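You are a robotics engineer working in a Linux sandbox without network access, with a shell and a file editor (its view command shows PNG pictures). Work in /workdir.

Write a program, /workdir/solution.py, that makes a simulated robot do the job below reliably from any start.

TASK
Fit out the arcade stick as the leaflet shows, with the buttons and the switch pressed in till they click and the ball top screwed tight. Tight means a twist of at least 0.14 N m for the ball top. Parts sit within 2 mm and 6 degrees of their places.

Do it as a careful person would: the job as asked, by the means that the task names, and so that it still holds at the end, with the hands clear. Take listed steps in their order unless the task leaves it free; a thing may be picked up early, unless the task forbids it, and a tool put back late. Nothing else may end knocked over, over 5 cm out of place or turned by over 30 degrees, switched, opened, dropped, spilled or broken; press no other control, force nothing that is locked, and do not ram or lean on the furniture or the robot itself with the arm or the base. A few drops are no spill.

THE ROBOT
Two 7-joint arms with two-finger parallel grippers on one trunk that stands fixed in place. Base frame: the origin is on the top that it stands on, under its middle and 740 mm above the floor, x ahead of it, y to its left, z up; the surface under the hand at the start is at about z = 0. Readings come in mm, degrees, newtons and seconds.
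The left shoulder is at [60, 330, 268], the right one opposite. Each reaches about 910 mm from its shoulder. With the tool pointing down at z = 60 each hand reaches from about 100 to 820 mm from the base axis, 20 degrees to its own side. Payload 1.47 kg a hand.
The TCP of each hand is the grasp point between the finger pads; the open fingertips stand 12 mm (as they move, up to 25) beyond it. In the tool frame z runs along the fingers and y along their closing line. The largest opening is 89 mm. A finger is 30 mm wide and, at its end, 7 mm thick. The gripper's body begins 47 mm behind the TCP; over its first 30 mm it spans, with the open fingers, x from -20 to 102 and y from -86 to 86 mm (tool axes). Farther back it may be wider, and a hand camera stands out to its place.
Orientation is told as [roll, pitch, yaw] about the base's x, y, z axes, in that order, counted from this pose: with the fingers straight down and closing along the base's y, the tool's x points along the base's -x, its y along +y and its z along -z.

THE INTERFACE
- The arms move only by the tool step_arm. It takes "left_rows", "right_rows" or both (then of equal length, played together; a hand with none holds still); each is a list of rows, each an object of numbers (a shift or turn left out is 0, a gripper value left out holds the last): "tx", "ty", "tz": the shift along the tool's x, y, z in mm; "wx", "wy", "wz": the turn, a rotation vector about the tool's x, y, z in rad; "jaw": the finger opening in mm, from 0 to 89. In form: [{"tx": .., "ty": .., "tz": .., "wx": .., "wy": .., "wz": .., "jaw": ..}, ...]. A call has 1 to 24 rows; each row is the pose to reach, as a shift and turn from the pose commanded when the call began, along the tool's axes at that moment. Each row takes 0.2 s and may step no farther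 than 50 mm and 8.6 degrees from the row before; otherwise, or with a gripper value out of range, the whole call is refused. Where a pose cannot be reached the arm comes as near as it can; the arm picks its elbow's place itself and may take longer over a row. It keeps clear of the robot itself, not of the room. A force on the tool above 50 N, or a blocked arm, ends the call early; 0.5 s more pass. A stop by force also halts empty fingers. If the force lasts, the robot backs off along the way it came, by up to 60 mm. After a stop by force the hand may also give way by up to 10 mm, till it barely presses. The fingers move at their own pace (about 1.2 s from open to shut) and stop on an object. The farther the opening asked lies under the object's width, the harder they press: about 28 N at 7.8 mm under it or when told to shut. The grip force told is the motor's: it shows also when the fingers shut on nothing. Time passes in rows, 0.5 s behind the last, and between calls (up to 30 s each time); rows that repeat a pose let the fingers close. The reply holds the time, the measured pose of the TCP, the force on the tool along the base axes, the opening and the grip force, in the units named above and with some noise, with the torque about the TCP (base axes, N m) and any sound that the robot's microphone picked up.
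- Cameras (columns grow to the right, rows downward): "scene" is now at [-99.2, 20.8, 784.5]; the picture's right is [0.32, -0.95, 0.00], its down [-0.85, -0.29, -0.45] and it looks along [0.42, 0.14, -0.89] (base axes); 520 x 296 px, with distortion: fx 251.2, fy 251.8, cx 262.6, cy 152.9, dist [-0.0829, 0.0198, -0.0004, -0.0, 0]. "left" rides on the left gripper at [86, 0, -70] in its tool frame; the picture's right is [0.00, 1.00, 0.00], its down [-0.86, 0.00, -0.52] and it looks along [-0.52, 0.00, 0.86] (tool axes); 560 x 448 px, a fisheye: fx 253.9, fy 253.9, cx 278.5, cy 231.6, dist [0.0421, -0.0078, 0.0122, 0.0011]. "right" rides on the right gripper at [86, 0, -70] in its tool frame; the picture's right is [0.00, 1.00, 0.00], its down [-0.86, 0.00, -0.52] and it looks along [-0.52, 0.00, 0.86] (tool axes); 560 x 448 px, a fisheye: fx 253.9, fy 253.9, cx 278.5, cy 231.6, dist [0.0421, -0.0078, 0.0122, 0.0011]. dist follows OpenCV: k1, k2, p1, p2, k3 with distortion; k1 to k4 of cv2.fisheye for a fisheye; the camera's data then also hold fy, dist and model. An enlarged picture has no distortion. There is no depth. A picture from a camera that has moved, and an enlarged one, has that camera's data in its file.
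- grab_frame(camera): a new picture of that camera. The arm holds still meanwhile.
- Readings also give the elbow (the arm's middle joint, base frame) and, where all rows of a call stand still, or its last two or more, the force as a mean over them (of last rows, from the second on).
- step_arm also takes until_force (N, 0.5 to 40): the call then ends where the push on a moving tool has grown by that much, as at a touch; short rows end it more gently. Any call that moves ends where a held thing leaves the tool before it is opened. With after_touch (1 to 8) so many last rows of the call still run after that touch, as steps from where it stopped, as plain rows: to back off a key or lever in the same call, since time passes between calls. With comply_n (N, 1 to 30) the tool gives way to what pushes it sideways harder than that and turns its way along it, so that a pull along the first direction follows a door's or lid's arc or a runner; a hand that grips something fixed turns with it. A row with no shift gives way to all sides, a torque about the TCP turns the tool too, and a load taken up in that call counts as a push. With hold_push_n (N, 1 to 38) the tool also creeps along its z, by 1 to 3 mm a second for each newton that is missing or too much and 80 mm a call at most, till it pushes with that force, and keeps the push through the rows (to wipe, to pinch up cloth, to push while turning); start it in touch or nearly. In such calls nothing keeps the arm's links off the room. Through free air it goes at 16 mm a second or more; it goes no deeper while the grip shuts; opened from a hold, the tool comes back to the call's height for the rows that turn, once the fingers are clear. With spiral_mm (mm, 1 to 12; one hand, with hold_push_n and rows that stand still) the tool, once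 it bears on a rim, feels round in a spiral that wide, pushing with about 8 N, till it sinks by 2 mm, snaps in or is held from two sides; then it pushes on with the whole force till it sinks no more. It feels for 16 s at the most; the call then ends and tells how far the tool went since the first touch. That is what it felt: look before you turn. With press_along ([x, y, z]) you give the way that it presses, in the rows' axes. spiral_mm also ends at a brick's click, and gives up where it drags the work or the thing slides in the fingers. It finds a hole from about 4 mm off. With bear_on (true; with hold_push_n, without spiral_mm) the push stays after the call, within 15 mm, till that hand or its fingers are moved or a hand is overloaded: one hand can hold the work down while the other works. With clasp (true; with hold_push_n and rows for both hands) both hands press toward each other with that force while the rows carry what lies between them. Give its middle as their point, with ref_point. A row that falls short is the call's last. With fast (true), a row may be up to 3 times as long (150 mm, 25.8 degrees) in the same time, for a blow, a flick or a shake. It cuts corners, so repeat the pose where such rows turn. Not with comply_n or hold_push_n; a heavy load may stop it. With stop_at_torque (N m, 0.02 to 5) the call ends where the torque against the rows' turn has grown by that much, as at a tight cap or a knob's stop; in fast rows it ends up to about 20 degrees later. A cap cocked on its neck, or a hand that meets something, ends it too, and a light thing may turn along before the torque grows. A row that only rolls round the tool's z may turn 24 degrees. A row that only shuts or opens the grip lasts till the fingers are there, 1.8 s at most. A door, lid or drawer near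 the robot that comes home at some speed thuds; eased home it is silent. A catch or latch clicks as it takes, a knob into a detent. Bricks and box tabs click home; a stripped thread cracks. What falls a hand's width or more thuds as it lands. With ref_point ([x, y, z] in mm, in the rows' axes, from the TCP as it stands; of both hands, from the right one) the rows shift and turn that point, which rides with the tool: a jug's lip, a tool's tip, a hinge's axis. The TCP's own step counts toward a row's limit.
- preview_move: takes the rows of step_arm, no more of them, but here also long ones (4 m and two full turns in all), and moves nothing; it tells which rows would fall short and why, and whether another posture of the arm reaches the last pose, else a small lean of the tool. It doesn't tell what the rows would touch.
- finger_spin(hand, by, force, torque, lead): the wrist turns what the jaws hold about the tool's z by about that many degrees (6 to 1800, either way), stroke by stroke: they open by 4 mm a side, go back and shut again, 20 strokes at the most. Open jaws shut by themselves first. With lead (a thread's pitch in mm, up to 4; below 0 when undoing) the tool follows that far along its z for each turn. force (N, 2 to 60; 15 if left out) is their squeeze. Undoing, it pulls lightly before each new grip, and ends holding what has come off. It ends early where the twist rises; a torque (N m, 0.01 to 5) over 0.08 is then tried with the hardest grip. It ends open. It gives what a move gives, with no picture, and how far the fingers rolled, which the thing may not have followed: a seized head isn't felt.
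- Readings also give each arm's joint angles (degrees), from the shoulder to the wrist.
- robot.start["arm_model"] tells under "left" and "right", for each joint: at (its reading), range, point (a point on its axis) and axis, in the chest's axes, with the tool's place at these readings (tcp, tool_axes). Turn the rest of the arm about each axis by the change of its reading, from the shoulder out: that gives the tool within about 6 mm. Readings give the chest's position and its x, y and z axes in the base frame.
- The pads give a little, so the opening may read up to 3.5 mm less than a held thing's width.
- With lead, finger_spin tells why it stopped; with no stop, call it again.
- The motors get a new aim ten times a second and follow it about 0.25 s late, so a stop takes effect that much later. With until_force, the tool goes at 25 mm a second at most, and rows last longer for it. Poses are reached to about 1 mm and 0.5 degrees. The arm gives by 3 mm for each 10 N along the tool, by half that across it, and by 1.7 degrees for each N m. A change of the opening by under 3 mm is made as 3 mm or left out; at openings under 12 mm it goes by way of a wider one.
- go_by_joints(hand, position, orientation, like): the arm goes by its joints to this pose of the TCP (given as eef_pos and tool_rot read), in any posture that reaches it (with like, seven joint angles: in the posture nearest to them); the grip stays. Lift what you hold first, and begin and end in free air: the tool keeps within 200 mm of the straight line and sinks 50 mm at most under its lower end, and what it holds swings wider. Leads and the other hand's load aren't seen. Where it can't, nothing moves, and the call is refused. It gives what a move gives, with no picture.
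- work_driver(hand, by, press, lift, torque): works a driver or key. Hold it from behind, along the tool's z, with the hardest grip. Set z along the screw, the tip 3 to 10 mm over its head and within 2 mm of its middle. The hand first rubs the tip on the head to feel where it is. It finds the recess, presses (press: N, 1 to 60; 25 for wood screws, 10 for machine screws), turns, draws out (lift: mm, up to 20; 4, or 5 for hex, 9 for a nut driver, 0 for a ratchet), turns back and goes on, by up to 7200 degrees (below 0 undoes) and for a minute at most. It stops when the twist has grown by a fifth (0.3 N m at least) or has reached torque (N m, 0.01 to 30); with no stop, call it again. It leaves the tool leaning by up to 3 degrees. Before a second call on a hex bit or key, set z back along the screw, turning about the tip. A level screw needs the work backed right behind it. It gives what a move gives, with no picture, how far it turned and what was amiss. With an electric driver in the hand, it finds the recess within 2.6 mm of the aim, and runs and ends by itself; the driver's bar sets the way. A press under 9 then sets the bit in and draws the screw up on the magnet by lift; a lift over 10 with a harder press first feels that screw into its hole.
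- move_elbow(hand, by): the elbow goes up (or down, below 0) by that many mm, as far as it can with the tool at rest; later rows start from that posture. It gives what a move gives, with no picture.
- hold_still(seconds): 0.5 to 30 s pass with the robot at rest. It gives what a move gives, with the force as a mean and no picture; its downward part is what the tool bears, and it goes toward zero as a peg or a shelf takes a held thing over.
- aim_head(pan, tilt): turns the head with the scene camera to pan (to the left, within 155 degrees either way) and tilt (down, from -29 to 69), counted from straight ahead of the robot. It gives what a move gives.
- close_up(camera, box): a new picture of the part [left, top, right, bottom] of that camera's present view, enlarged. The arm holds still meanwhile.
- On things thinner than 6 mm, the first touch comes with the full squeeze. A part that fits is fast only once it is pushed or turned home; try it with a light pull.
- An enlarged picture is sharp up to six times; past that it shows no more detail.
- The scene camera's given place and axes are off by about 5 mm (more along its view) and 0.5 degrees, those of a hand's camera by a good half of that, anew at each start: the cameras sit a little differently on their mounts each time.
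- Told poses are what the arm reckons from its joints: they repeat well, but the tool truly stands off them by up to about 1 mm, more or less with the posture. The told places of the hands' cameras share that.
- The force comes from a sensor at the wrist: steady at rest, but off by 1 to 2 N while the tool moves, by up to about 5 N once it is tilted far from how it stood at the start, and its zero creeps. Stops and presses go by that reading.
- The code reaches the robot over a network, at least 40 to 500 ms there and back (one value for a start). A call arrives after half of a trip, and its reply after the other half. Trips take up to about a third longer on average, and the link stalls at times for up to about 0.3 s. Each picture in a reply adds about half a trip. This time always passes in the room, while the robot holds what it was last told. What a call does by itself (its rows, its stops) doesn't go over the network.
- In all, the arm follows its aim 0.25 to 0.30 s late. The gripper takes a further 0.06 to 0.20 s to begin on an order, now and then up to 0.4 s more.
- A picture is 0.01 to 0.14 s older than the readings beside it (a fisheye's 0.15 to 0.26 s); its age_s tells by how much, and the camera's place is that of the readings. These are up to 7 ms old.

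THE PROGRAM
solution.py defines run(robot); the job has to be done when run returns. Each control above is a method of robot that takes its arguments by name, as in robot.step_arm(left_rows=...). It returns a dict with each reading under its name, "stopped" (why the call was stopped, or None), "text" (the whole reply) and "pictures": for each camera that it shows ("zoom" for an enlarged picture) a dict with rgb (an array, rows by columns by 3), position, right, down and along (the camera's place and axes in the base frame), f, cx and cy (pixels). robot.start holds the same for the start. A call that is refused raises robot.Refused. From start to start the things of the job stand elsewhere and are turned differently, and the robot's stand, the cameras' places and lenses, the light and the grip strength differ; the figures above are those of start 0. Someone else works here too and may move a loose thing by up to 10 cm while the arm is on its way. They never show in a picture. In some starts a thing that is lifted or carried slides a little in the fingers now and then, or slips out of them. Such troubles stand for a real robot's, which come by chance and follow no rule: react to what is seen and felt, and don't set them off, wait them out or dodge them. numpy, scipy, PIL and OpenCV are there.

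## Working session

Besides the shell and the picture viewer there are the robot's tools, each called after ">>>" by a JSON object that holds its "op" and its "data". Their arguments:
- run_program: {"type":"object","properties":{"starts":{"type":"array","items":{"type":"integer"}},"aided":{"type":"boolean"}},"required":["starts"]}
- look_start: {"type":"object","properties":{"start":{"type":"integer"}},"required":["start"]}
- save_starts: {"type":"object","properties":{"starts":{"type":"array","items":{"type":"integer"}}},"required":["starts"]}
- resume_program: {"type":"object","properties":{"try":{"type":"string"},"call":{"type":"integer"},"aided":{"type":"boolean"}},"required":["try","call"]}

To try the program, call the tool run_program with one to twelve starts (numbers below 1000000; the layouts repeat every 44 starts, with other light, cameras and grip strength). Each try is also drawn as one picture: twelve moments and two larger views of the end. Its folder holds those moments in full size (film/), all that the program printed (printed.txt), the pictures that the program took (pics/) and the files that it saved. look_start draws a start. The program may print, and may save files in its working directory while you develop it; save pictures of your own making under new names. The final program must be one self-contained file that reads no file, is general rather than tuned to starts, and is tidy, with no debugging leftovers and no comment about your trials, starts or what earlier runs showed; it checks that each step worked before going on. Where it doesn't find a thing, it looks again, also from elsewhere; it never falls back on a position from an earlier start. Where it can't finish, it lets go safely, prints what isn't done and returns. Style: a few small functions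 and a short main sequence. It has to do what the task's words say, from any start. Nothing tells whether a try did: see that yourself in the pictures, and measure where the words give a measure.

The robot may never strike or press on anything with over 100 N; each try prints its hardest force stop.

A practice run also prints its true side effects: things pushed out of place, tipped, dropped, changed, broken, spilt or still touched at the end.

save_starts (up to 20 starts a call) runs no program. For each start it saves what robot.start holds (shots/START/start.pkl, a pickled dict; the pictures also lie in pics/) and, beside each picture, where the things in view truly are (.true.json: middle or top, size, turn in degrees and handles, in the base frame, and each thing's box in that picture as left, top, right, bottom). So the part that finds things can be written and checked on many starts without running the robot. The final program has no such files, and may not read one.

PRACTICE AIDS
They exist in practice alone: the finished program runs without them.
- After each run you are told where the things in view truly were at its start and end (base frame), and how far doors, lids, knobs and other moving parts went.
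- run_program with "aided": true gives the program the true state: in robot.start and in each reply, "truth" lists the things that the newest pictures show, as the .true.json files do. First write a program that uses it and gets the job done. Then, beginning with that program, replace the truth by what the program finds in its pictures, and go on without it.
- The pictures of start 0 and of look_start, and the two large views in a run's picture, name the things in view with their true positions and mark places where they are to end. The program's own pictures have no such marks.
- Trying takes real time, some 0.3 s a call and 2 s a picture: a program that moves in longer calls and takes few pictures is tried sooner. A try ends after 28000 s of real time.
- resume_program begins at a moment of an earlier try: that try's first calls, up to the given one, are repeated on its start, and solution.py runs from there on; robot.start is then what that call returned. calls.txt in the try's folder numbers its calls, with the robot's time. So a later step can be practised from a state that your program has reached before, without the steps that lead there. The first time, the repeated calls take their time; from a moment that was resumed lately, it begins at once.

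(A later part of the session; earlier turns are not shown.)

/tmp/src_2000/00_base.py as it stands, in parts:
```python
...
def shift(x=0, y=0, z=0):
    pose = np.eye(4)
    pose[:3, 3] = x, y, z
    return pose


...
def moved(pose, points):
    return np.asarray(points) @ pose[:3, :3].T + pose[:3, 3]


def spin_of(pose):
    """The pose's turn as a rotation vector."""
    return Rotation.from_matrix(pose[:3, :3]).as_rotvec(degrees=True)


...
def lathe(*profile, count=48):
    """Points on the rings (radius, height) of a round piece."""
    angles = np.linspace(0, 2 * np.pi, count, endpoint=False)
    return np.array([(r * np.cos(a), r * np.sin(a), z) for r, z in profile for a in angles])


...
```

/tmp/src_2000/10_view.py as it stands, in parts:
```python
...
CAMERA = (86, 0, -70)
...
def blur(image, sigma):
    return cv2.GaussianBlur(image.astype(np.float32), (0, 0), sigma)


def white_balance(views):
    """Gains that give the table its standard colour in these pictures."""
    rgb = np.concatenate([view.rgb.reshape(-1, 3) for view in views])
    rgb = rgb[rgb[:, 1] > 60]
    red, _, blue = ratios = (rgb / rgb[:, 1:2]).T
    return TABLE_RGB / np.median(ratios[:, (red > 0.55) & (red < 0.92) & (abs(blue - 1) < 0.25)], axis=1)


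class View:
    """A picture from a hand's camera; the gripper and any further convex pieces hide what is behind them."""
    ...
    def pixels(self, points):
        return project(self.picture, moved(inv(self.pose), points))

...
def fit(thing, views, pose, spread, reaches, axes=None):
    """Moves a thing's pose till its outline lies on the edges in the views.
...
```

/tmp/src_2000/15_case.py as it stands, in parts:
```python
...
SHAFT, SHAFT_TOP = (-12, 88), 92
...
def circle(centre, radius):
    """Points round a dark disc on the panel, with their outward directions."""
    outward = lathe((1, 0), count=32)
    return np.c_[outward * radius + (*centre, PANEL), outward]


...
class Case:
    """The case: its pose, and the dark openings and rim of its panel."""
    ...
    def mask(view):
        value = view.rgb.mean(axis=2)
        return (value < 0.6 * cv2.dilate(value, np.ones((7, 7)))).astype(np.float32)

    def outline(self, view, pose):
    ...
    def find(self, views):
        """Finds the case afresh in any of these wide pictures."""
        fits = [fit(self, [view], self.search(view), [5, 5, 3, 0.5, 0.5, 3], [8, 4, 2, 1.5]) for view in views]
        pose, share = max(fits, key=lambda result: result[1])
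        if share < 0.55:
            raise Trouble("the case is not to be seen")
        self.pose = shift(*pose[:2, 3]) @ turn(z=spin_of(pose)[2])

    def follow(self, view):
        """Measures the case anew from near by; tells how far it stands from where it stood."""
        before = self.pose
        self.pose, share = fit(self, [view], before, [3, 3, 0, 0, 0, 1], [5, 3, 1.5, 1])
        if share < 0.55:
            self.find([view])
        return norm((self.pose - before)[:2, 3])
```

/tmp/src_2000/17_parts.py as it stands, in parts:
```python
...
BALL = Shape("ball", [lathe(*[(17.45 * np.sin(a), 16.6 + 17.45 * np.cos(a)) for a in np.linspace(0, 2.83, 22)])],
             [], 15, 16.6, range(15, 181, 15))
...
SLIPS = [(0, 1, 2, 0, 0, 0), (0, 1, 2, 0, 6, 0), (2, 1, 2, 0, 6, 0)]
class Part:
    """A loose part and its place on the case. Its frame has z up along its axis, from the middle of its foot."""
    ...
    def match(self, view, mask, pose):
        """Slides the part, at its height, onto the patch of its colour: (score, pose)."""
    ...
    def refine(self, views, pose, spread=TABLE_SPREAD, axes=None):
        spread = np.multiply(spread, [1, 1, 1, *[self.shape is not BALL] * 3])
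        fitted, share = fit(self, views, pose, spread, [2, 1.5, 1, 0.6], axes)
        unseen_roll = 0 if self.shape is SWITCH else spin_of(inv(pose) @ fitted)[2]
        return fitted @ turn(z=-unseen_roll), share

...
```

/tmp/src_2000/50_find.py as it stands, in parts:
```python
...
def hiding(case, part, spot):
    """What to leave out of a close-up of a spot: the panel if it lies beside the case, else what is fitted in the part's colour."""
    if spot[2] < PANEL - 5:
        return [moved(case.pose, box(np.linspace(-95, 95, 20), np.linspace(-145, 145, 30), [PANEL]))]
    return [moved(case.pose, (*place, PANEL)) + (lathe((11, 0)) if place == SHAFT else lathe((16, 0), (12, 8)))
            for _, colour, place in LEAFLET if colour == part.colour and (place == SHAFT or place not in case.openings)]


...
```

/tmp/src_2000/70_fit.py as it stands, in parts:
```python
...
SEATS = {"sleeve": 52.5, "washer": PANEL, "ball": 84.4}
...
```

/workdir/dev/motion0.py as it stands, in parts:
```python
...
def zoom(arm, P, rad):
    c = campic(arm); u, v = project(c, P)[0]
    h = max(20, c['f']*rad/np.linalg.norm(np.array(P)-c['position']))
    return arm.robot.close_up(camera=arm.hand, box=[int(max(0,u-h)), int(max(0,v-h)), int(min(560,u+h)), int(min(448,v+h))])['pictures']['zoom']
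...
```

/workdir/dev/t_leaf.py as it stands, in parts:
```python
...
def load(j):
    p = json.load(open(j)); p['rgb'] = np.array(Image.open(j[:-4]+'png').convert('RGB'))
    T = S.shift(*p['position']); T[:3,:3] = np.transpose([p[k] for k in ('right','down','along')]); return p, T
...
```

View /tmp/m.png

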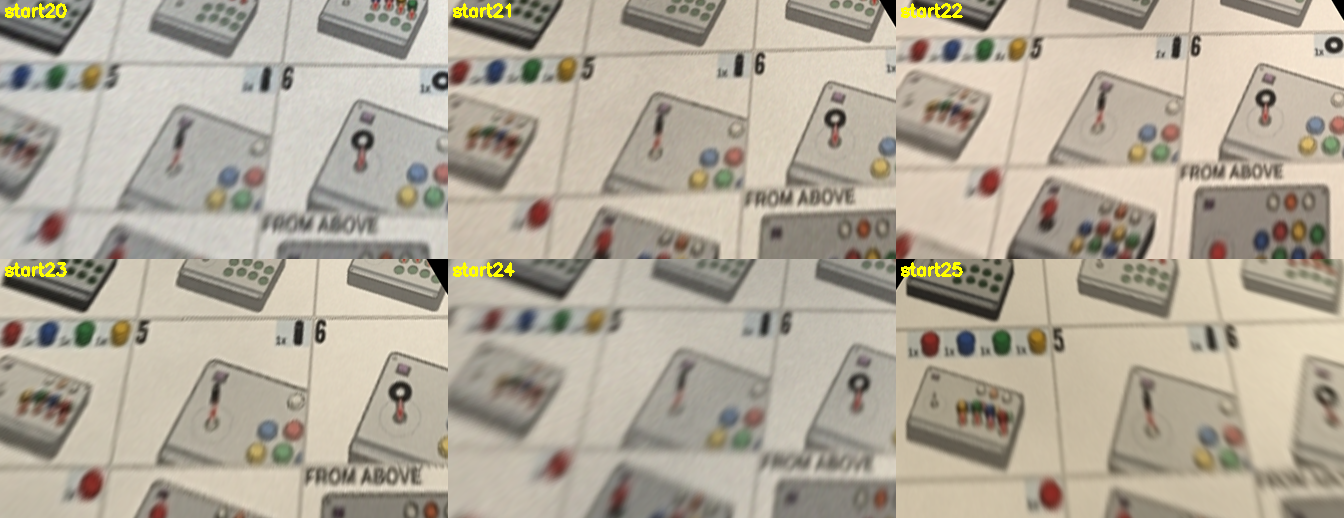

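>>> {"op": "run_program", "data": {"starts": [26,27,28,29,30,31]}}

```text
start 26: the program ran to its end; ended at 1575 s after 843 calls; force stops 0; side effects: none; picture: runs/036_start26/film.png
truly, at the start (base frame, mm): shaft sleeve middle [339.0, 168.0, 16.0], turned 100.0 degrees; dust washer middle [317.0, 47.0, 13.0], turned 88.0 degrees; large arcade button middle [180.0, -301.0, 14.0], turned 64.0 degrees; large arcade button middle [356.0, 99.0, 18.0], turned 19.0 degrees; large arcade button middle [430.0, -400.0, 18.0], turned -8.0 degrees; large arcade button middle [571.0, 100.0, 14.0], turned -93.0 degrees; large arcade button middle [144.0, -548.0, 14.0], turned -91.0 degrees; large arcade button middle [152.0, -404.0, 14.0], turned -68.0 degrees; large arcade button middle [124.0, -6.0, 14.0], turned -118.0 degrees; large arcade button middle [274.0, -378.0, 18.0], turned -42.0 degrees; small arcade button middle [198.0, -237.0, 14.0], turned 93.0 degrees; small arcade button middle [254.0, 29.0, 18.0], turned -131.0 degrees; small arcade button middle [313.0, -523.0, 14.0], turned -159.0 degrees; rocker switch middle [583.0, -487.0, 8.0], turned -171.0 degrees; ball top middle [433.0, 92.0, 21.0], turned -72.0 degrees; arcade stick case middle [340.0, -180.0, 46.0], turned -90.0 degrees
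truly, at the end (base frame, mm): shaft sleeve middle [327.0, -90.0, 68.0], turned -132.0 degrees; dust washer middle [327.0, -90.0, 56.0], turned -148.0 degrees; large arcade button middle [319.0, -258.0, 50.0], turned -105.0 degrees; large arcade button middle [360.0, -219.0, 50.0], turned -55.0 degrees; large arcade button middle [305.0, -180.0, 50.0], turned -10.0 degrees; large arcade button middle [354.0, -297.0, 50.0], turned 171.0 degrees; large arcade button middle [360.0, -258.0, 51.0], turned -89.0 degrees; large arcade button middle [319.0, -219.0, 50.0], turned -49.0 degrees; large arcade button middle [346.0, -180.0, 50.0], turned 137.0 degrees; large arcade button middle [313.0, -297.0, 50.0], turned -101.0 degrees; small arcade button middle [408.0, -202.0, 50.0], turned 170.0 degrees; small arcade button middle [408.0, -240.0, 50.0], turned -36.0 degrees; small arcade button middle [408.0, -278.0, 50.0], turned 172.0 degrees; rocker switch middle [405.0, -66.0, 51.0], turned 90.0 degrees; ball top middle [327.0, -90.0, 101.0], turned 128.0 degrees
the blue large button: it is not in the fingers
the blue large button: there is no clear way
the red ball: its bore is not to be seen
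the red ball: no hand gets there
The stick is fitted out.

start 27: the program ran to its end; ended at 1737 s after 828 calls; force stops 0; side effects: none; picture: runs/036_start27/film.png
truly, at the start (base frame, mm): shaft sleeve middle [430.0, 310.0, 16.0], turned -35.0 degrees; dust washer middle [274.0, 184.0, 13.0], turned 90.0 degrees; large arcade button middle [399.0, -250.0, 18.0], turned -52.0 degrees; large arcade button middle [58.0, 87.0, 14.0], turned 82.0 degrees; large arcade button middle [432.0, -62.0, 14.0], turned 98.0 degrees; large arcade button middle [73.0, -69.0, 14.0], turned 105.0 degrees; large arcade button middle [474.0, -293.0, 14.0], turned 88.0 degrees; large arcade button middle [48.0, -232.0, 14.0], turned -25.0 degrees; large arcade button middle [58.0, 213.0, 14.0], turned -162.0 degrees; large arcade button middle [342.0, -394.0, 14.0], turned -27.0 degrees; small arcade button middle [141.0, 3.0, 14.0], turned 106.0 degrees; small arcade button middle [298.0, 292.0, 14.0], turned -68.0 degrees; small arcade button middle [402.0, -322.0, 18.0], turned 28.0 degrees; rocker switch middle [202.0, -410.0, 8.0], turned 11.0 degrees; ball top middle [123.0, 156.0, 17.0], turned -78.0 degrees; kitting tray middle [302.0, -275.0, 4.0], turned -90.0 degrees
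truly, at the end (base frame, mm): shaft sleeve middle [276.0, 57.0, 68.0], turned 46.0 degrees; dust washer middle [275.0, 57.0, 56.0], turned -120.0 degrees; large arcade button middle [263.0, -111.0, 50.0], turned -53.0 degrees; large arcade button middle [305.0, -73.0, 50.0], turned -96.0 degrees; large arcade button middle [304.0, -112.0, 50.0], turned 172.0 degrees; large arcade button middle [298.0, -151.0, 50.0], turned -79.0 degrees; large arcade button middle [251.0, -33.0, 50.0], turned 177.0 degrees; large arcade button middle [264.0, -72.0, 50.0], turned 153.0 degrees; large arcade button middle [292.0, -33.0, 50.0], turned -177.0 degrees; large arcade button middle [257.0, -150.0, 50.0], turned -15.0 degrees; small arcade button middle [353.0, -57.0, 50.0], turned 93.0 degrees; small arcade button middle [353.0, -95.0, 50.0], turned -70.0 degrees; small arcade button middle [352.0, -133.0, 50.0], turned 71.0 degrees; rocker switch middle [354.0, 79.0, 51.0], turned -91.0 degrees; ball top middle [275.0, 57.0, 101.0], turned 97.0 degrees
the red ball: its bore is not to be seen
the red ball: its bore is not to be seen
the red ball: its bore is not to be seen
The stick is fitted out.

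start 28: the program ran to its end; ended at 1558 s after 719 calls; force stops 0; side effects: none; picture: runs/036_start28/film.png
truly, at the start (base frame, mm): shaft sleeve middle [417.0, 173.0, 20.0], turned -128.0 degrees; dust washer middle [324.0, 184.0, 13.0], turned 90.0 degrees; large arcade button middle [141.0, -251.0, 14.0], turned 140.0 degrees; large arcade button middle [180.0, -59.0, 14.0], turned -103.0 degrees; large arcade button middle [187.0, -390.0, 14.0], turned 136.0 degrees; large arcade button middle [197.0, 304.0, 14.0], turned -160.0 degrees; large arcade button middle [472.0, -404.0, 14.0], turned -166.0 degrees; large arcade button middle [335.0, -313.0, 18.0], turned -50.0 degrees; large arcade button middle [121.0, 232.0, 14.0], turned 157.0 degrees; large arcade button middle [519.0, -288.0, 14.0], turned -177.0 degrees; small arcade button middle [170.0, -126.0, 14.0], turned -57.0 degrees; small arcade button middle [515.0, 274.0, 14.0], turned 31.0 degrees; small arcade button middle [246.0, -418.0, 14.0], turned -98.0 degrees; rocker switch middle [464.0, -195.0, 8.0], turned 162.0 degrees; ball top middle [478.0, -130.0, 17.0], turned 62.0 degrees; leaflet middle [627.0, -23.0, 133.0], turned -88.0 degrees
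truly, at the end (base frame, mm): shaft sleeve middle [328.0, 59.0, 68.0], turned -101.0 degrees; dust washer middle [328.0, 58.0, 56.0], turned 70.0 degrees; large arcade button middle [319.0, -110.0, 50.0], turned 50.0 degrees; large arcade button middle [360.0, -71.0, 50.0], turned 165.0 degrees; large arcade button middle [305.0, -32.0, 50.0], turned 134.0 degrees; large arcade button middle [354.0, -149.0, 50.0], turned 169.0 degrees; large arcade button middle [360.0, -110.0, 50.0], turned -160.0 degrees; large arcade button middle [319.0, -71.0, 50.0], turned -65.0 degrees; large arcade button middle [346.0, -32.0, 50.0], turned -95.0 degrees; large arcade button middle [313.0, -149.0, 50.0], turned 123.0 degrees; small arcade button middle [408.0, -54.0, 50.0], turned -146.0 degrees; small arcade button middle [408.0, -92.0, 50.0], turned -11.0 degrees; small arcade button middle [408.0, -130.0, 50.0], turned -176.0 degrees; rocker switch middle [406.0, 82.0, 51.0], turned 90.0 degrees; ball top middle [328.0, 58.0, 101.0], turned -5.0 degrees
the green large button: the hand does not get there
the green large button: the fingers do not get round it
The stick is fitted out.

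start 29: the program ran to its end; ended at 1460 s after 774 calls; force stops 0; side effects: none; picture: runs/036_start29/film.png
truly, at the start (base frame, mm): shaft sleeve middle [445.0, 252.0, 20.0], turned 64.0 degrees; dust washer middle [324.0, 234.0, 13.0], turned 90.0 degrees; large arcade button middle [95.0, -150.0, 14.0], turned 36.0 degrees; large arcade button middle [174.0, 138.0, 14.0], turned 161.0 degrees; large arcade button middle [206.0, -113.0, 14.0], turned -52.0 degrees; large arcade button middle [236.0, 369.0, 14.0], turned 157.0 degrees; large arcade button middle [480.0, -74.0, 14.0], turned -34.0 degrees; large arcade button middle [407.0, -238.0, 18.0], turned -53.0 degrees; large arcade button middle [487.0, 162.0, 14.0], turned -62.0 degrees; large arcade button middle [298.0, -332.0, 14.0], turned -69.0 degrees; small arcade button middle [362.0, -339.0, 14.0], turned -103.0 degrees; small arcade button middle [455.0, 359.0, 14.0], turned -151.0 degrees; small arcade button middle [183.0, -186.0, 14.0], turned 174.0 degrees; rocker switch middle [597.0, -271.0, 8.0], turned -127.0 degrees; ball top middle [191.0, -9.0, 17.0], turned 117.0 degrees; arcade stick case middle [340.0, 20.0, 46.0], turned -90.0 degrees
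truly, at the end (base frame, mm): shaft sleeve middle [328.0, 108.0, 68.0], turned 134.0 degrees; dust washer middle [329.0, 108.0, 56.0], turned 45.0 degrees; large arcade button middle [346.0, 18.0, 50.0], turned 66.0 degrees; large arcade button middle [360.0, -21.0, 50.0], turned 101.0 degrees; large arcade button middle [360.0, -60.0, 50.0], turned -69.0 degrees; large arcade button middle [354.0, -99.0, 50.0], turned -40.0 degrees; large arcade button middle [305.0, 18.0, 50.0], turned -18.0 degrees; large arcade button middle [319.0, -21.0, 50.0], turned -82.0 degrees; large arcade button middle [319.0, -60.0, 50.0], turned 14.0 degrees; large arcade button middle [313.0, -99.0, 50.0], turned -70.0 degrees; small arcade button middle [408.0, -80.0, 50.0], turned -130.0 degrees; small arcade button middle [408.0, -42.0, 50.0], turned 89.0 degrees; small arcade button middle [408.0, -4.0, 50.0], turned -140.0 degrees; rocker switch middle [406.0, 132.0, 51.0], turned 90.0 degrees; ball top middle [328.0, 108.0, 101.0], turned -67.0 degrees
the purple switch: no hand gets there
the purple switch: no hand gets there
the purple switch: no hand gets there
the purple switch: no hand gets there
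the green large button: it slipped out of the fingers
The stick is fitted out.

start 30: the program ran to its end; ended at 1363 s after 704 calls; force stops 0; side effects: none; picture: runs/036_start30/film.png
truly, at the start (base frame, mm): shaft sleeve middle [222.0, 252.0, 16.0], turned -43.0 degrees; dust washer middle [324.0, 234.0, 13.0], turned 90.0 degrees; large arcade button middle [483.0, 4.0, 14.0], turned -61.0 degrees; large arcade button middle [569.0, 366.0, 14.0], turned 152.0 degrees; large arcade button middle [394.0, -238.0, 18.0], turned -163.0 degrees; large arcade button middle [371.0, 359.0, 14.0], turned 141.0 degrees; large arcade button middle [454.0, -185.0, 18.0], turned 149.0 degrees; large arcade button middle [315.0, -250.0, 18.0], turned -163.0 degrees; large arcade button middle [133.0, 229.0, 14.0], turned 173.0 degrees; large arcade button middle [193.0, -204.0, 14.0], turned 125.0 degrees; small arcade button middle [576.0, -231.0, 14.0], turned 156.0 degrees; small arcade button middle [473.0, 60.0, 14.0], turned -40.0 degrees; small arcade button middle [118.0, -237.0, 14.0], turned 158.0 degrees; rocker switch middle [134.0, -78.0, 8.0], turned 97.0 degrees; ball top middle [437.0, 368.0, 17.0], turned 91.0 degrees; kitting tray middle [362.0, -218.0, 4.0], turned -90.0 degrees
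truly, at the end (base frame, mm): shaft sleeve middle [327.0, 109.0, 68.0], turned -53.0 degrees; dust washer middle [327.0, 110.0, 56.0], turned 175.0 degrees; large arcade button middle [345.0, 19.0, 50.0], turned -148.0 degrees; large arcade button middle [311.0, -98.0, 50.0], turned 63.0 degrees; large arcade button middle [304.0, 19.0, 50.0], turned -46.0 degrees; large arcade button middle [352.0, -98.0, 50.0], turned -8.0 degrees; large arcade button middle [358.0, -59.0, 50.0], turned 81.0 degrees; large arcade button middle [317.0, -20.0, 50.0], turned -148.0 degrees; large arcade button middle [317.0, -59.0, 50.0], turned 161.0 degrees; large arcade button middle [358.0, -20.0, 50.0], turned 138.0 degrees; small arcade button middle [406.0, -79.0, 50.0], turned -130.0 degrees; small arcade button middle [406.0, -41.0, 50.0], turned 9.0 degrees; small arcade button middle [407.0, -3.0, 50.0], turned -98.0 degrees; rocker switch middle [405.0, 133.0, 51.0], turned 90.0 degrees; ball top middle [327.0, 109.0, 101.0], turned 70.0 degrees
the purple switch: it is not in the fingers
The stick is fitted out.

start 31: the program ran to its end; ended at 3349 s after 1674 calls; force stops 0; side effects: none; picture: runs/036_start31/film.png
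truly, at the start (base frame, mm): shaft sleeve middle [377.0, 190.0, 16.0], turned -153.0 degrees; dust washer middle [224.0, 334.0, 13.0], turned 90.0 degrees; large arcade button middle [42.0, -142.0, 14.0], turned -56.0 degrees; large arcade button middle [54.0, 215.0, 14.0], turned 138.0 degrees; large arcade button middle [455.0, -135.0, 14.0], turned -40.0 degrees; large arcade button middle [273.0, 469.0, 14.0], turned 25.0 degrees; large arcade button middle [255.0, -143.0, 18.0], turned 136.0 degrees; large arcade button middle [96.0, 72.0, 14.0], turned -15.0 degrees; large arcade button middle [181.0, 391.0, 18.0], turned 93.0 degrees; large arcade button middle [109.0, 139.0, 14.0], turned 80.0 degrees; small arcade button middle [431.0, -208.0, 14.0], turned 57.0 degrees; small arcade button middle [81.0, 428.0, 14.0], turned -173.0 degrees; small arcade button middle [157.0, -231.0, 14.0], turned -20.0 degrees; rocker switch middle [168.0, -130.0, 12.0], turned -148.0 degrees; ball top middle [414.0, 460.0, 17.0], turned 5.0 degrees; leaflet middle [503.0, 122.0, 133.0], turned -90.0 degrees
truly, at the end (base frame, mm): shaft sleeve middle [353.0, 349.0, 75.0], turned 51.0 degrees; dust washer middle [354.0, 348.0, 63.0], turned 101.0 degrees; large arcade button middle [344.0, 258.0, 54.0], turned -28.0 degrees; large arcade button middle [278.0, 156.0, 52.0], turned -148.0 degrees; large arcade button middle [305.0, 270.0, 55.0], turned 33.0 degrees; large arcade button middle [317.0, 144.0, 51.0], turned -173.0 degrees; large arcade button middle [334.0, 180.0, 52.0], turned 16.0 degrees; large arcade button middle [307.0, 229.0, 54.0], turned 76.0 degrees; large arcade button middle [295.0, 192.0, 53.0], turned -132.0 degrees; large arcade button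 middle [346.0, 217.0, 53.0], turned -68.0 degrees; small arcade button middle [374.0, 147.0, 51.0], turned -82.0 degrees; small arcade button middle [386.0, 183.0, 52.0], turned 129.0 degrees; small arcade button middle [397.0, 219.0, 53.0], turned 9.0 degrees; rocker switch middle [434.0, 350.0, 57.0], turned -106.0 degrees; ball top middle [353.0, 348.0, 108.0], turned 54.0 degrees; kitting tray middle [257.0, -133.0, 4.0], turned -91.0 degrees
the purple switch: it is not in the fingers
the red ball: it is not on the shaft
the red ball: it slipped out of the fingers
the red ball: no hand gets there
the red ball: it is not on the shaft
the red ball: no hand gets there
the red ball: no hand gets there
the red ball: it slipped out of the fingers
the red ball: it slipped out of the fingers
the red ball: the case is not to be seen
the red ball: the case is not to be seen
the red ball: the case is not to be seen
the red ball: the case is not to be seen
the red ball: the case is not to be seen
the red ball: the case is not to be seen
the red ball: the case is not to be seen
the red ball: the case is not to be seen
Stopped, as it has failed too often. Not done: the red ball
```

View /workdir/runs/036_start31/film.png

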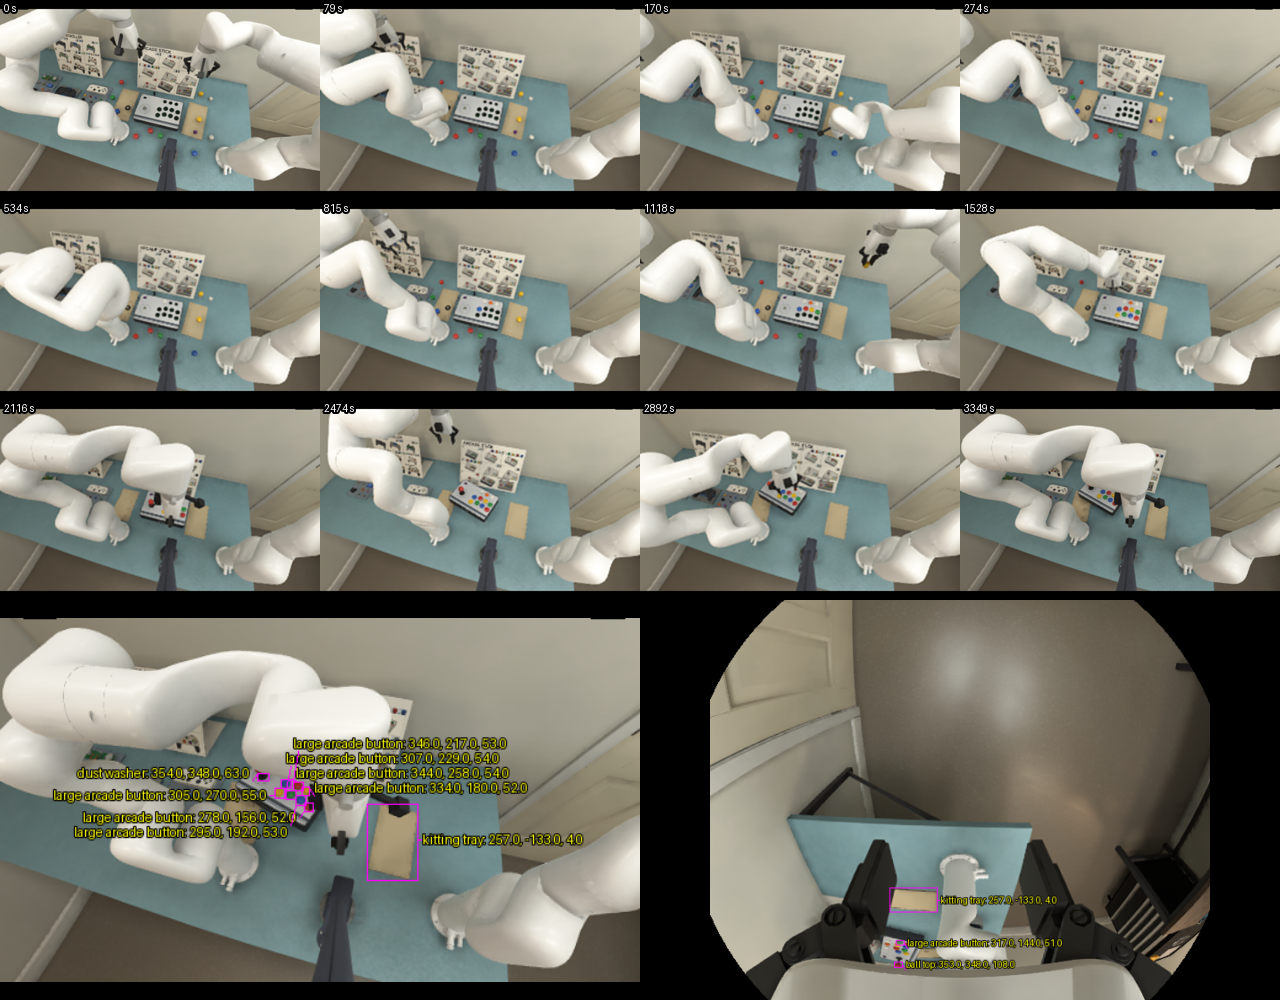

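```bash
cd /workdir; cat runs/036_start31/printed.txt; grep -n "finger_spin" runs/036_start31/calls.txt; ls runs/036_start31/pics | grep png | sort -n | awk -F_ '$1>640 && $1<1250' | tr '\n' ' '
```

```text
the purple switch: it is not in the fingers
the red ball: it is not on the shaft
the red ball: it slipped out of the fingers
the red ball: no hand gets there
the red ball: it is not on the shaft
the red ball: no hand gets there
the red ball: no hand gets there
the red ball: it slipped out of the fingers
the red ball: it slipped out of the fingers
the red ball: the case is not to be seen
the red ball: the case is not to be seen
the red ball: the case is not to be seen
the red ball: the case is not to be seen
the red ball: the case is not to be seen
the red ball: the case is not to be seen
the red ball: the case is not to be seen
the red ball: the case is not to be seen
Stopped, as it has failed too often. Not done: the red ball
833:833 1810.2 s finger_spin
834:834 1875.8 s finger_spin
835:835 1900.6 s finger_spin
644_left.png 646_zoom.png 663_zoom.png 669_zoom.png 684_zoom.png 695_zoom.png 705_right.png 707_zoom.png 728_zoom.png 733_zoom.png 746_zoom.png 761_zoom.png 768_zoom.png 775_right.png 777_zoom.png 799_zoom.png 805_zoom.png 812_left.png 814_zoom.png 822_zoom.png 825_zoom.png 835_zoom.png 843_right.png 845_zoom.png 859_zoom.png 866_zoom.png 871_zoom.png 881_zoom.png 899_left.png 901_zoom.png 912_zoom.png 921_zoom.png 925_zoom.png 936_zoom.png 947_zoom.png 953_right.png 956_right.png 959_right.png 962_right.png 965_right.png 968_right.png 976_left.png 979_left.png 983_left.png 986_left.png 989_left.png 992_left.png 995_zoom.png 1001_zoom.png 1006_right.png 1009_right.png 1012_right.png 1015_right.png 1018_right.png 1021_right.png 1029_left.png 1032_left.png 1035_left.png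 1038_left.png 1041_left.png 1045_left.png 1048_zoom.png 1053_zoom.png 1062_zoom.png 1065_zoom.png 1070_zoom.png 1081_zoom.png 1086_zoom.png 1096_zoom.png 1099_zoom.png 1108_right.png 1111_right.png 1114_right.png 1117_right.png 1120_right.png 1123_right.png 1131_left.png 1134_left.png 1137_left.png 1140_left.png 1143_left.png 1146_left.png 1150_zoom.png 1156_right.png 1159_right.png 1162_right.png 1165_right.png 1168_right.png 1171_right.png 1180_left.png 1183_left.png 1186_left.png 1189_left.png 1192_left.png 1195_left.png 1198_zoom.png 1203_zoom.png 1216_zoom.png 1224_right.png 1227_right.png 1230_right.png 1233_right.png 1236_right.png 1239_right.png 1247_left.png 
```

```bash
cd /workdir && cmp solution.py runs/036_start31/solution.py && sed -n 818,860p runs/036_start31/calls.txt | tr '\n' ';' ; python - <<'EOF'
import numpy as np, cv2
from PIL import Image
names='805_zoom 812_left 814_zoom 822_zoom 825_zoom 835_zoom 843_right 845_zoom 859_zoom 866_zoom 871_zoom 881_zoom 899_left 901_zoom 912_zoom 921_zoom 925_zoom 936_zoom'.split()
ims=[]
for n in names:
    im=cv2.resize(np.array(Image.open(f'/workdir/runs/036_start31/pics/{n}.png').convert('RGB')),(230,230)); cv2.putText(im,n,(4,16),0,.5,(255,255,0),1); ims.append(im)
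Image.fromarray(np.vstack([np.hstack(ims[i:i+6]) for i in range(0,18,6)])).save('/tmp/m.png')
EOF
```

```text
818 1702.2 s grab_frame;819 1703.8 s hold_still;820 1704.3 s close_up;821 1705.8 s step_arm;822 1707.8 s step_arm;823 1710.7 s step_arm;824 1728.3 s step_arm;825 1731.2 s step_arm;826 1733.6 s step_arm;827 1735.8 s step_arm;828 1736.9 s step_arm;829 1738.9 s step_arm;830 1740.3 s hold_still;831 1740.7 s close_up;832 1743.6 s step_arm;833 1810.2 s finger_spin;834 1875.8 s finger_spin;835 1900.6 s finger_spin;836 1901.8 s step_arm;837 1903.5 s step_arm;838 1905.0 s hold_still;839 1905.4 s close_up;840 1909.0 s go_by_joints;841 1910.5 s hold_still;842 1910.9 s close_up;843 1914.6 s go_by_joints;844 1916.8 s go_by_joints;845 1919.0 s go_by_joints;846 1921.2 s go_by_joints;847 1924.2 s go_by_joints;848 1926.8 s go_by_joints;849 1929.2 s go_by_joints;850 1930.9 s step_arm;851 1932.2 s step_arm;852 1933.7 s hold_still;853 1934.1 s close_up;854 1936.5 s step_arm;855 1938.3 s step_arm;856 1940.3 s step_arm;857 1941.4 s step_arm;858 1942.7 s step_arm;859 1945.1 s go_by_joints;860 1946.1 s go_by_joints;
```

View /tmp/m.png

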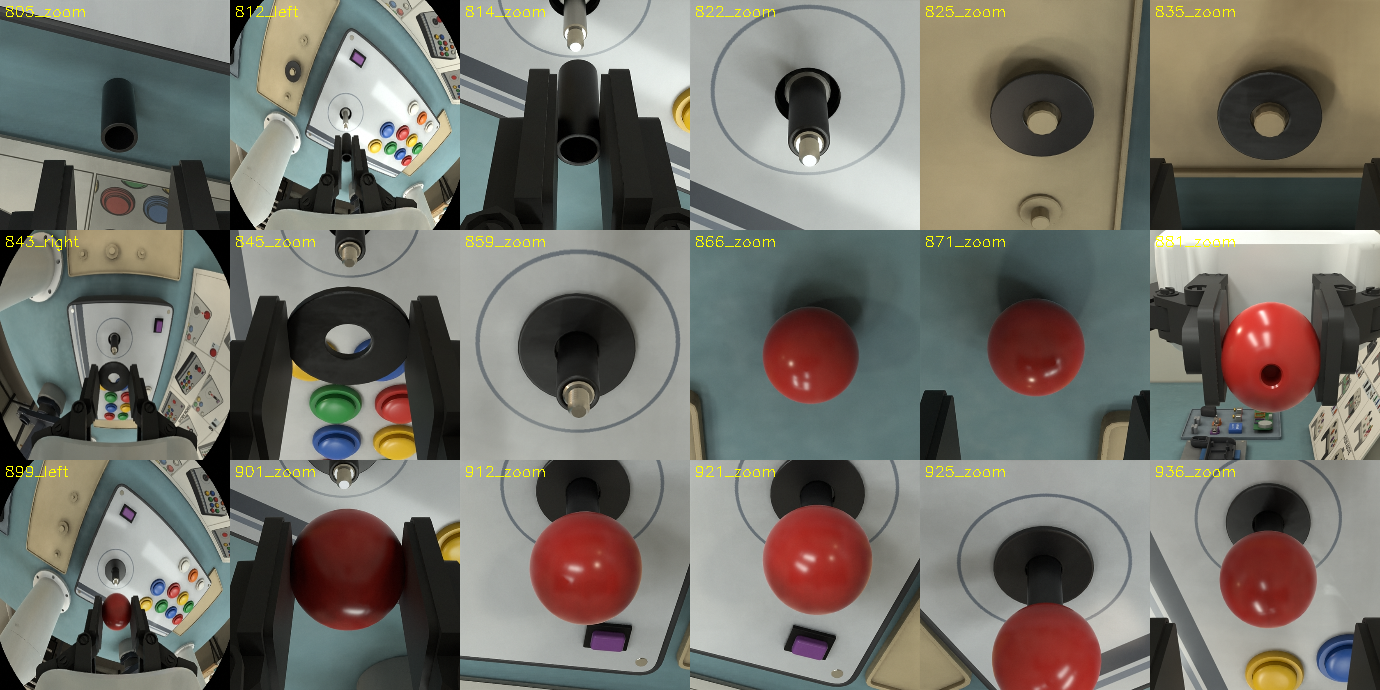

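```bash
cd /workdir && grep -h -A1 " fing " runs/0[23]*_start*/log.txt | grep -i "torque\|twist" | grep -v "'torque'" | tail -12 | cut -c1-420; grep -h " fing " runs/03[01]*_start*/log.txt | tail -6 | cut -c1-250; for r in runs/0[23]*_start*/log.txt; do grep -A3 " fing " $r | grep seat | sed "s|^|$r|" ; done | tail -40
```

```text
      , tilt: [7.7, 62.4] fingers rolled: 84.0 strokes: 3 stopped: the twist at the wrist rose to the torque asked for
      , tilt: [-5.2, 63.1] fingers rolled: 142.0 strokes: 3 stopped: the twist at the wrist rose to the torque asked for
      , tilt: [-7.6, 64.2] stops so far: 1 fingers rolled: 109.0 strokes: 3 stopped: the twist at the wrist rose to the torque asked for
      , tilt: [-1.0, 60.3] fingers rolled: 63.0 strokes: 3 stopped: the twist at the wrist rose to the torque asked for
      , tilt: [21.9, 61.1] fingers rolled: 84.0 strokes: 3 stopped: the twist at the wrist rose to the torque asked for
      , tilt: [19.3, 62.5] fingers rolled: 85.0 strokes: 3 stopped: the twist at the wrist rose to the torque asked for
      , tilt: [6.7, 63.1] fingers rolled: 62.0 strokes: 3 stopped: the twist at the wrist rose to the torque asked for
      , tilt: [-7.9, 62.4] fingers rolled: 62.0 strokes: 3 stopped: the twist at the wrist rose to the torque asked for
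      , tilt: [-4.4, 63.9] fingers rolled: 132.0 strokes: 3 stopped: the twist at the wrist rose to the torque asked for
      , tilt: [-2.8, 62.9] fingers rolled: 133.0 strokes: 3 stopped: the twist at the wrist rose to the torque asked for
      , tilt: [16.3, 67.5] fingers rolled: 132.0 strokes: 3 stopped: the twist at the wrist rose to the torque asked for
      , tilt: [-1.0, 60.3] fingers rolled: 63.0 strokes: 3 stopped: the twist at the wrist rose to the torque asked for
    1068 fing {'by': 1800, 'force': 25, 'torque': 0.2, 'lead': 1} [327.2   8.9 121.4] F [0.7 0.3 0.5] w 51.1  
    1069 fing {'by': 1800, 'force': 25, 'torque': 0.2, 'lead': 1} [326.9   8.1 118.8] F [0.9 0.5 0.6] w 51.1  
    1070 fing {'by': 1800, 'force': 25, 'torque': 0.2, 'lead': 1} [327.3   8.4 118.3] F [1.  0.4 0.5] w 51.1 the twist at the wrist rose to the torque asked for 
    1754 fing {'by': 1800, 'force': 25, 'torque': 0.2, 'lead': 1} [227.9 208.6 122.5] F [-0.1  0.7  0. ] w 50.4  
    1755 fing {'by': 1800, 'force': 25, 'torque': 0.2, 'lead': 1} [227.5 207.9 120.9] F [0.  0.5 0.1] w 50.4  
    1756 fing {'by': 1800, 'force': 25, 'torque': 0.2, 'lead': 1} [228.4 207.9 120.1] F [0.  0.6 0.1] w 49.9 the twist at the wrist rose to the torque asked for 
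runs/022_start15/log.txt  seat 802 -0.6 shares ['1.00', '1.00', '1.00']
runs/022_start2/log.txt  seat 670 0.3 shares ['1.00', '1.00', '1.00']
runs/022_start3/log.txt  seat 658 0.5 shares ['1.00', '1.00', '1.00']
runs/022_start7/log.txt  seat 850 0.1 shares ['1.00', '1.00', '1.00']
runs/024_start8/log.txt  seat 1475 -0.3 shares ['0.95', '0.96', '0.99']
runs/031_start11/log.txt  seat 1888 -0.5 shares ['1.00', '1.00', '1.00']
runs/031_start13/log.txt  seat 1407 -0.3 shares ['1.00', '1.00', '1.00']
runs/031_start14/log.txt  seat 1578 -1.0 shares ['0.83', '0.88', '0.96']
runs/031_start16/log.txt  seat 1944 -0.1 shares ['0.98', '0.98', '0.20']
runs/031_start18/log.txt  seat 1074 -0.2 shares ['1.00', '1.00', '1.00']
runs/031_start6/log.txt  seat 1760 -0.5 shares ['1.00', '1.00', '0.19']
runs/032_start7/log.txt  seat 1654 -0.5 shares ['1.00', '1.00', '0.10']
```

```bash
cd /workdir && cat > /tmp/m31.py <<'EOF'
import sys, json, numpy as np, cv2, glob, re
sys.path.insert(0, '/workdir'); import solution as S
from PIL import Image
np.set_printoptions(precision=1, suppress=True)
def view(j):
    p = json.load(open(j)); p['rgb'] = np.array(Image.open(j[:-4]+'png').convert('RGB'))
    T = S.shift(*p['position']); T[:3,:3] = np.transpose([p[k] for k in ('right','down','along')])
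    class H: mount = np.eye(4); gains = np.ones(3)
    v = S.View.__new__(S.View); v.hand, v.picture, v.told, v.rgb, v.hiding = H, p, T, S.blur(p['rgb'], .7), []
    return v
def ground(v, px, z):
    d = v.told[:3,:3] @ [(px[0]+.5-v.picture['cx'])/v.picture['f'], (px[1]+.5-v.picture['cy'])/v.picture['f'], 1]
    return v.told[:3,3]+d*(z-v.told[2,3])/d[2]
for run in sorted(glob.glob('/workdir/runs/03[56]_*')):
    zs = sorted(glob.glob(run+'/pics/*zoom.json'), key=lambda s: int(re.findall(r'/(\d+)_[a-z]+\.json', s)[0]))
    pair = [run+'/pics/912_zoom.json', run+'/pics/921_zoom.json'] if run.endswith('31') else zs[-2:]
    out = []
    for j, z in zip(pair, (107, 101)):
        v = view(j); r, g, b = np.moveaxis(v.rgb, -1, 0)
        m = (r > 1.7*g+10); n, lab, st, c = cv2.connectedComponentsWithStats(np.uint8(m)); k = 1+st[1:,4].argmax()
        x, y, w, h = st[k,:4]; out.append(ground(v, (x+w/2-.5, y+h/2-.5), z))
        m = (b > 1.25*g+5) & (r > 1.25*g+5); n, lab, st, c = cv2.connectedComponentsWithStats(np.uint8(m))
        out.append(ground(v, c[1+st[1:,4].argmax()], 60) if n > 1 and st[1:,4].max() > 300 else None)
    ang = [None if s is None else np.degrees(np.arctan2(*(s-b)[1::-1])) for b, s in (out[:2], out[2:])]
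    print(run[-7:], 'ball moved', (out[2]-out[0])[:2], 'switch bearing', ang)
EOF
python /tmp/m31.py
```

```text
start20 ball moved [1.1 2.3] switch bearing [None, None]
start21 ball moved [ 1.8 -4.8] switch bearing [np.float64(17.720810001985537), None]
start22 ball moved [ 0.9 -0.2] switch bearing [np.float64(17.38200373424151), np.float64(17.421407981152857)]
start23 ball moved [0.2 0.6] switch bearing [np.float64(17.006291060573382), np.float64(16.707944836789117)]
start24 ball moved [-2.4 -1.4] switch bearing [None, None]
start25 ball moved [-3.1 -0.7] switch bearing [None, None]
start26 ball moved [0.3 0. ] switch bearing [np.float64(17.30138720810913), np.float64(17.37045771316544)]
start27 ball moved [-3.4 -0.7] switch bearing [None, None]
start28 ball moved [-0.   0.4] switch bearing [None, None]
start29 ball moved [0.3 0.4] switch bearing [np.float64(17.443045336752316), None]
start30 ball moved [-0.4  0.5] switch bearing [np.float64(17.06554211084209), np.float64(17.258186129538288)]
start31 ball moved [-0.7  0.5] switch bearing [np.float64(18.567484243442806), np.float64(18.3729995487984)]
```

```bash
cd /workdir && ls runs/036_start31/pics | grep json | sort -n | head -26 | tr '\n' ' '; cat > dev/t_replay.py <<'EOF'
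# rebuilds hands, mounts and views from an undebugged try's pictures
import sys, json, glob, re, numpy as np, cv2
sys.path.insert(0, '/workdir'); from solution import *
from PIL import Image
np.set_printoptions(precision=2, suppress=True, linewidth=160)
EYE = shift(*CAMERA); EYE[:3,:3] = np.transpose([[0,1,0],[-0.8564,0,-0.5164],[-0.5164,0,0.8564]])
class FakeHand:
    def __init__(s): s.mount, s.gains, s.width = np.eye(4), None, 70
    def __getitem__(s, k): return s.width
def view(run, name, hand, width=70):
    j = f'/workdir/runs/{run}/pics/{name}.json'; p = json.load(open(j)); p['rgb'] = np.array(Image.open(j[:-4]+'png').convert('RGB'))
    T = shift(*p['position']); T[:3,:3] = np.transpose([p[k] for k in ('right','down','along')])
    hand.width = width
    if p.get('model') != 'fisheye' and 'along_tool' in p: pass
    hand.pose = T @ inv(EYE)
    return View(hand, p), p
def names(run, cam): return [re.findall(r'/(\d+_[a-z]+)\.json', j)[0] for j in sorted(glob.glob(f'/workdir/runs/{run}/pics/*_{cam}.json'), key=lambda s: int(re.findall(r'/(\d+)_[a-z]+\.json', s)[0]))]
def calibrated(run, cam):
    h = FakeHand(); V = [view(run, n, h, 89)[0] for n in names(run, cam)[1:11]]
    h.gains = white_balance(V[:6]); case = Case(); case.find(V[6:])
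    case.pose, _ = fit(case, V[6:], case.pose, [5, 5, 0, 0, 0, 2, 3, 3, 4, 0.4, 0.4, 0.4], [10, 5, 2, 1])
    return h, case
EOF
cat runs/036_start31/pics/921_zoom.json; echo; cat runs/036_start31/pics/912_zoom.json; echo; cat runs/036_start31/pics/899_left.json
```

```text
000_left.json 000_right.json 000_scene.json 009_right.json 013_right.json 016_right.json 020_right.json 024_right.json 028_right.json 033_right.json 037_right.json 040_right.json 044_right.json 054_left.json 058_left.json 061_left.json 065_left.json 069_left.json 073_left.json 078_left.json 082_left.json 085_left.json 089_left.json 103_zoom.json 109_zoom.json 119_zoom.json {"position": [141.6, 180.3, 226.4], "right": [-0.3474, 0.9376, -0.0129], "down": [0.8053, 0.3055, 0.5082], "along": [0.4804, 0.1661, -0.8612], "f": 1133.1, "cx": 284.8, "cy": 148.4, "age_s": 0.192}
{"position": [135.7, 193.2, 226.0], "right": [-0.1604, 0.987, 0.0048], "down": [0.8453, 0.1348, 0.5171], "along": [0.5097, 0.087, -0.8559], "f": 1133.1, "cx": 274.9, "cy": 139.0, "age_s": 0.18}
{"position": [304.6, 251.1, 225.2], "right": [0.5004, -0.8658, -0.0035], "down": [-0.7403, -0.43, 0.5168], "along": [-0.4489, -0.256, -0.8561], "f": 253.9, "cx": 278.5, "cy": 231.6, "fy": 253.9, "dist": [0.0421, -0.0078, 0.0122, 0.0011], "model": "fisheye", "age_s": 0.178}
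```

```bash
cd /workdir && cat > /tmp/r31.py <<'EOF'
exec(open('/workdir/dev/t_replay.py').read())
run = '036_start31'; h, case = calibrated(run, 'left'); print('mount', h.mount[:3,3], spin_of(h.mount), 'gains', h.gains, 'case', case.pose[:2,3], spin_of(case.pose)[2])
case.openings = {SHAFT: case.openings[SHAFT]}
v, _ = view(run, '899_left', h, 33); v.hiding.append(moved(h.pose, lathe(*[(17.5*np.sin(a), 19+17.5*np.cos(a)) for a in np.linspace(0, 3.1, 9)])))
print('follow', case.follow(v), case.pose[:2,3], spin_of(case.pose)[2])
ball = Part(BALL, 'red', SHAFT); seat = case.pose @ shift(*SHAFT, SEATS['ball']); print('seat', seat[:3,3]); ims = []
for n in ('912_zoom', '921_zoom'):
    v, p = view(run, n, h); im = p['rgb'].copy()
    for height in (0, 3, 6):
        pose, share = ball.refine([v], shift(z=height) @ seat, SLIPS[0], h.pose); print(n, height, (pose-seat)[:3,3], '%.2f' % share)
    pose, share = ball.refine([v], ball.match(v, ball.mask(v), seat)[1]); print('  free', (pose-seat)[:3,3], share)
    for q in v.pixels(moved(seat, ball.outline(v, seat)[0])): cv2.circle(im, tuple(np.int32(q)), 1, (0, 255, 0), -1)
    ims += [cv2.resize(im, (400, 400)), cv2.resize(np.uint8(255*np.dstack([ball.mask(v), v.in_sight, v.in_sight])), (400, 400))]
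Image.fromarray(np.hstack(ims)).resize((1280, 320)).save('/tmp/m.png')
EOF
python /tmp/r31.py
```

```text
mount [-2.21 -2.84  2.46] [-0.26 -0.13  0.02] gains [1.03 1.   1.02] case [241.12 120.45] -0.23240272727368275
follow 0.4093887171248681 [240.76 120.26] -0.16109638328353545
seat [229.   208.29  84.4 ]
912_zoom 0 [-0.34  2.09 -0.95] 0.43
912_zoom 3 [-0.34  2.11 -0.94] 0.39
912_zoom 6 [-0.25  1.57  2.36] 0.17
  free [-6.6   1.01  5.22] 1.0
921_zoom 0 [-0.39  1.04 -0.31] 0.12
921_zoom 3 [-0.16  0.45  3.66] 0.12
921_zoom 6 [-0.37  0.93  3.85] 0.12
  free [-6.58  1.03 -0.23] 1.0
```

View /tmp/m.png

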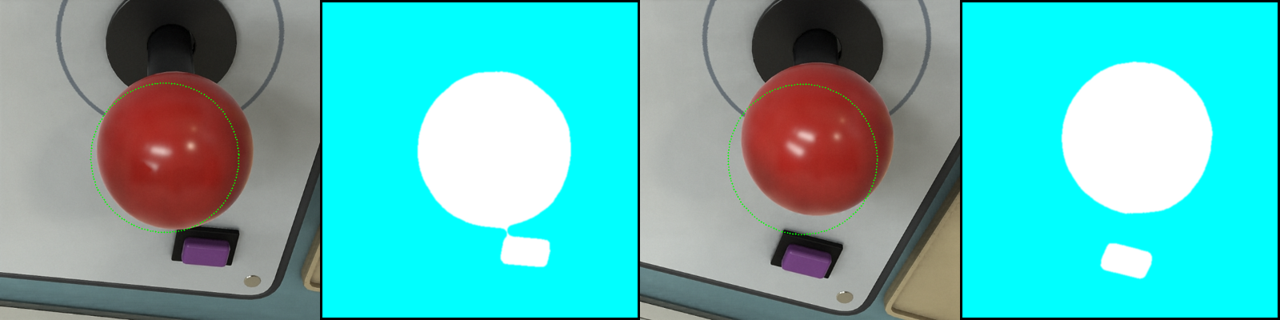

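```bash
cd /workdir && cat > /tmp/r31b.py <<'EOF'
exec(open('/workdir/dev/t_replay.py').read())
import os
ball = Part(BALL, 'red', SHAFT)
for run in sorted(map(os.path.basename, glob.glob('/workdir/runs/03[56]_*'))):
    Z = names(run, 'zoom'); num = lambda n: int(n.split('_')[0])
    load, before, after = ('901_zoom', '912_zoom', '921_zoom') if run.endswith('31') else Z[-3:]
    cam = [c for c in ('left', 'right') if f'{num(load)-2}_{c}' in names(run, c)][0]
    h, case = calibrated(run, cam); case.openings = {SHAFT: case.openings[SHAFT]}
    v, _ = view(run, f'{num(load)-2}_{cam}', h, 33); tool = h.pose
    v.hiding.append(moved(h.pose, lathe(*[(17.5*np.sin(a), 19+17.5*np.cos(a)) for a in np.linspace(0, 3.1, 9)])))
    case.follow(v); seat = case.pose @ shift(*SHAFT, SEATS['ball'])
    w, _ = view(run, load, h, 33); w.hiding = v.hiding[:-1]
    guess = shift(*moved(tool, (0, 0, 18.5)) - ball.middle)
    pose, share = max((ball.refine([w], shift(*tool[:3, 0]*dx) @ guess, (3, 0.5, 2, 0, 0, 0), tool) for dx in (-4, 0, 4)), key=lambda r: r[1])
    out = [run[-7:], cam, 'in hand', moved(inv(tool) @ pose, ball.middle), '%.2f' % share]
    for n in (before, after):
        v, _ = view(run, n, h); pose, share = ball.refine([v], ball.match(v, ball.mask(v), seat)[1]); out += [n, (pose-seat)[:3,3], '%.2f' % share]
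    print(*out)
EOF
python /tmp/r31b.py
```

```text
start20 right in hand [-1.91  0.39 21.04] 0.64 845_zoom [-2.36 -0.61  5.35] 1.00 855_zoom [-1.87 -1.05  0.27] 1.00
start21 left in hand [-1.11 -0.13 18.54] 0.95 751_zoom [-1.57  0.82  5.11] 1.00 761_zoom [-1.39  0.57  0.  ] 1.00
start22 left in hand [-0.76 -0.35 18.23] 0.93 815_zoom [-1.17  1.48  4.92] 1.00 825_zoom [-1.36  1.57 -0.12] 1.00
start23 left in hand [-0.72  0.1  19.11] 0.91 752_zoom [-1.42  1.91  5.33] 1.00 762_zoom [-1.44  1.83  0.27] 1.00Traceback (most recent call last):
  File "/tmp/r31b.py", line 7, in <module>
    cam = [c for c in ('left', 'right') if f'{num(load)-2}_{c}' in names(run, c)][0]
          ~~~~~~~~~~~~~~~~~~~~~~~~~~~~~~~~~~~~~~~~~~~~~~~~~~~~~~~~~~~~~~~~~~~~~~~^^^
IndexError: list index out of range
```

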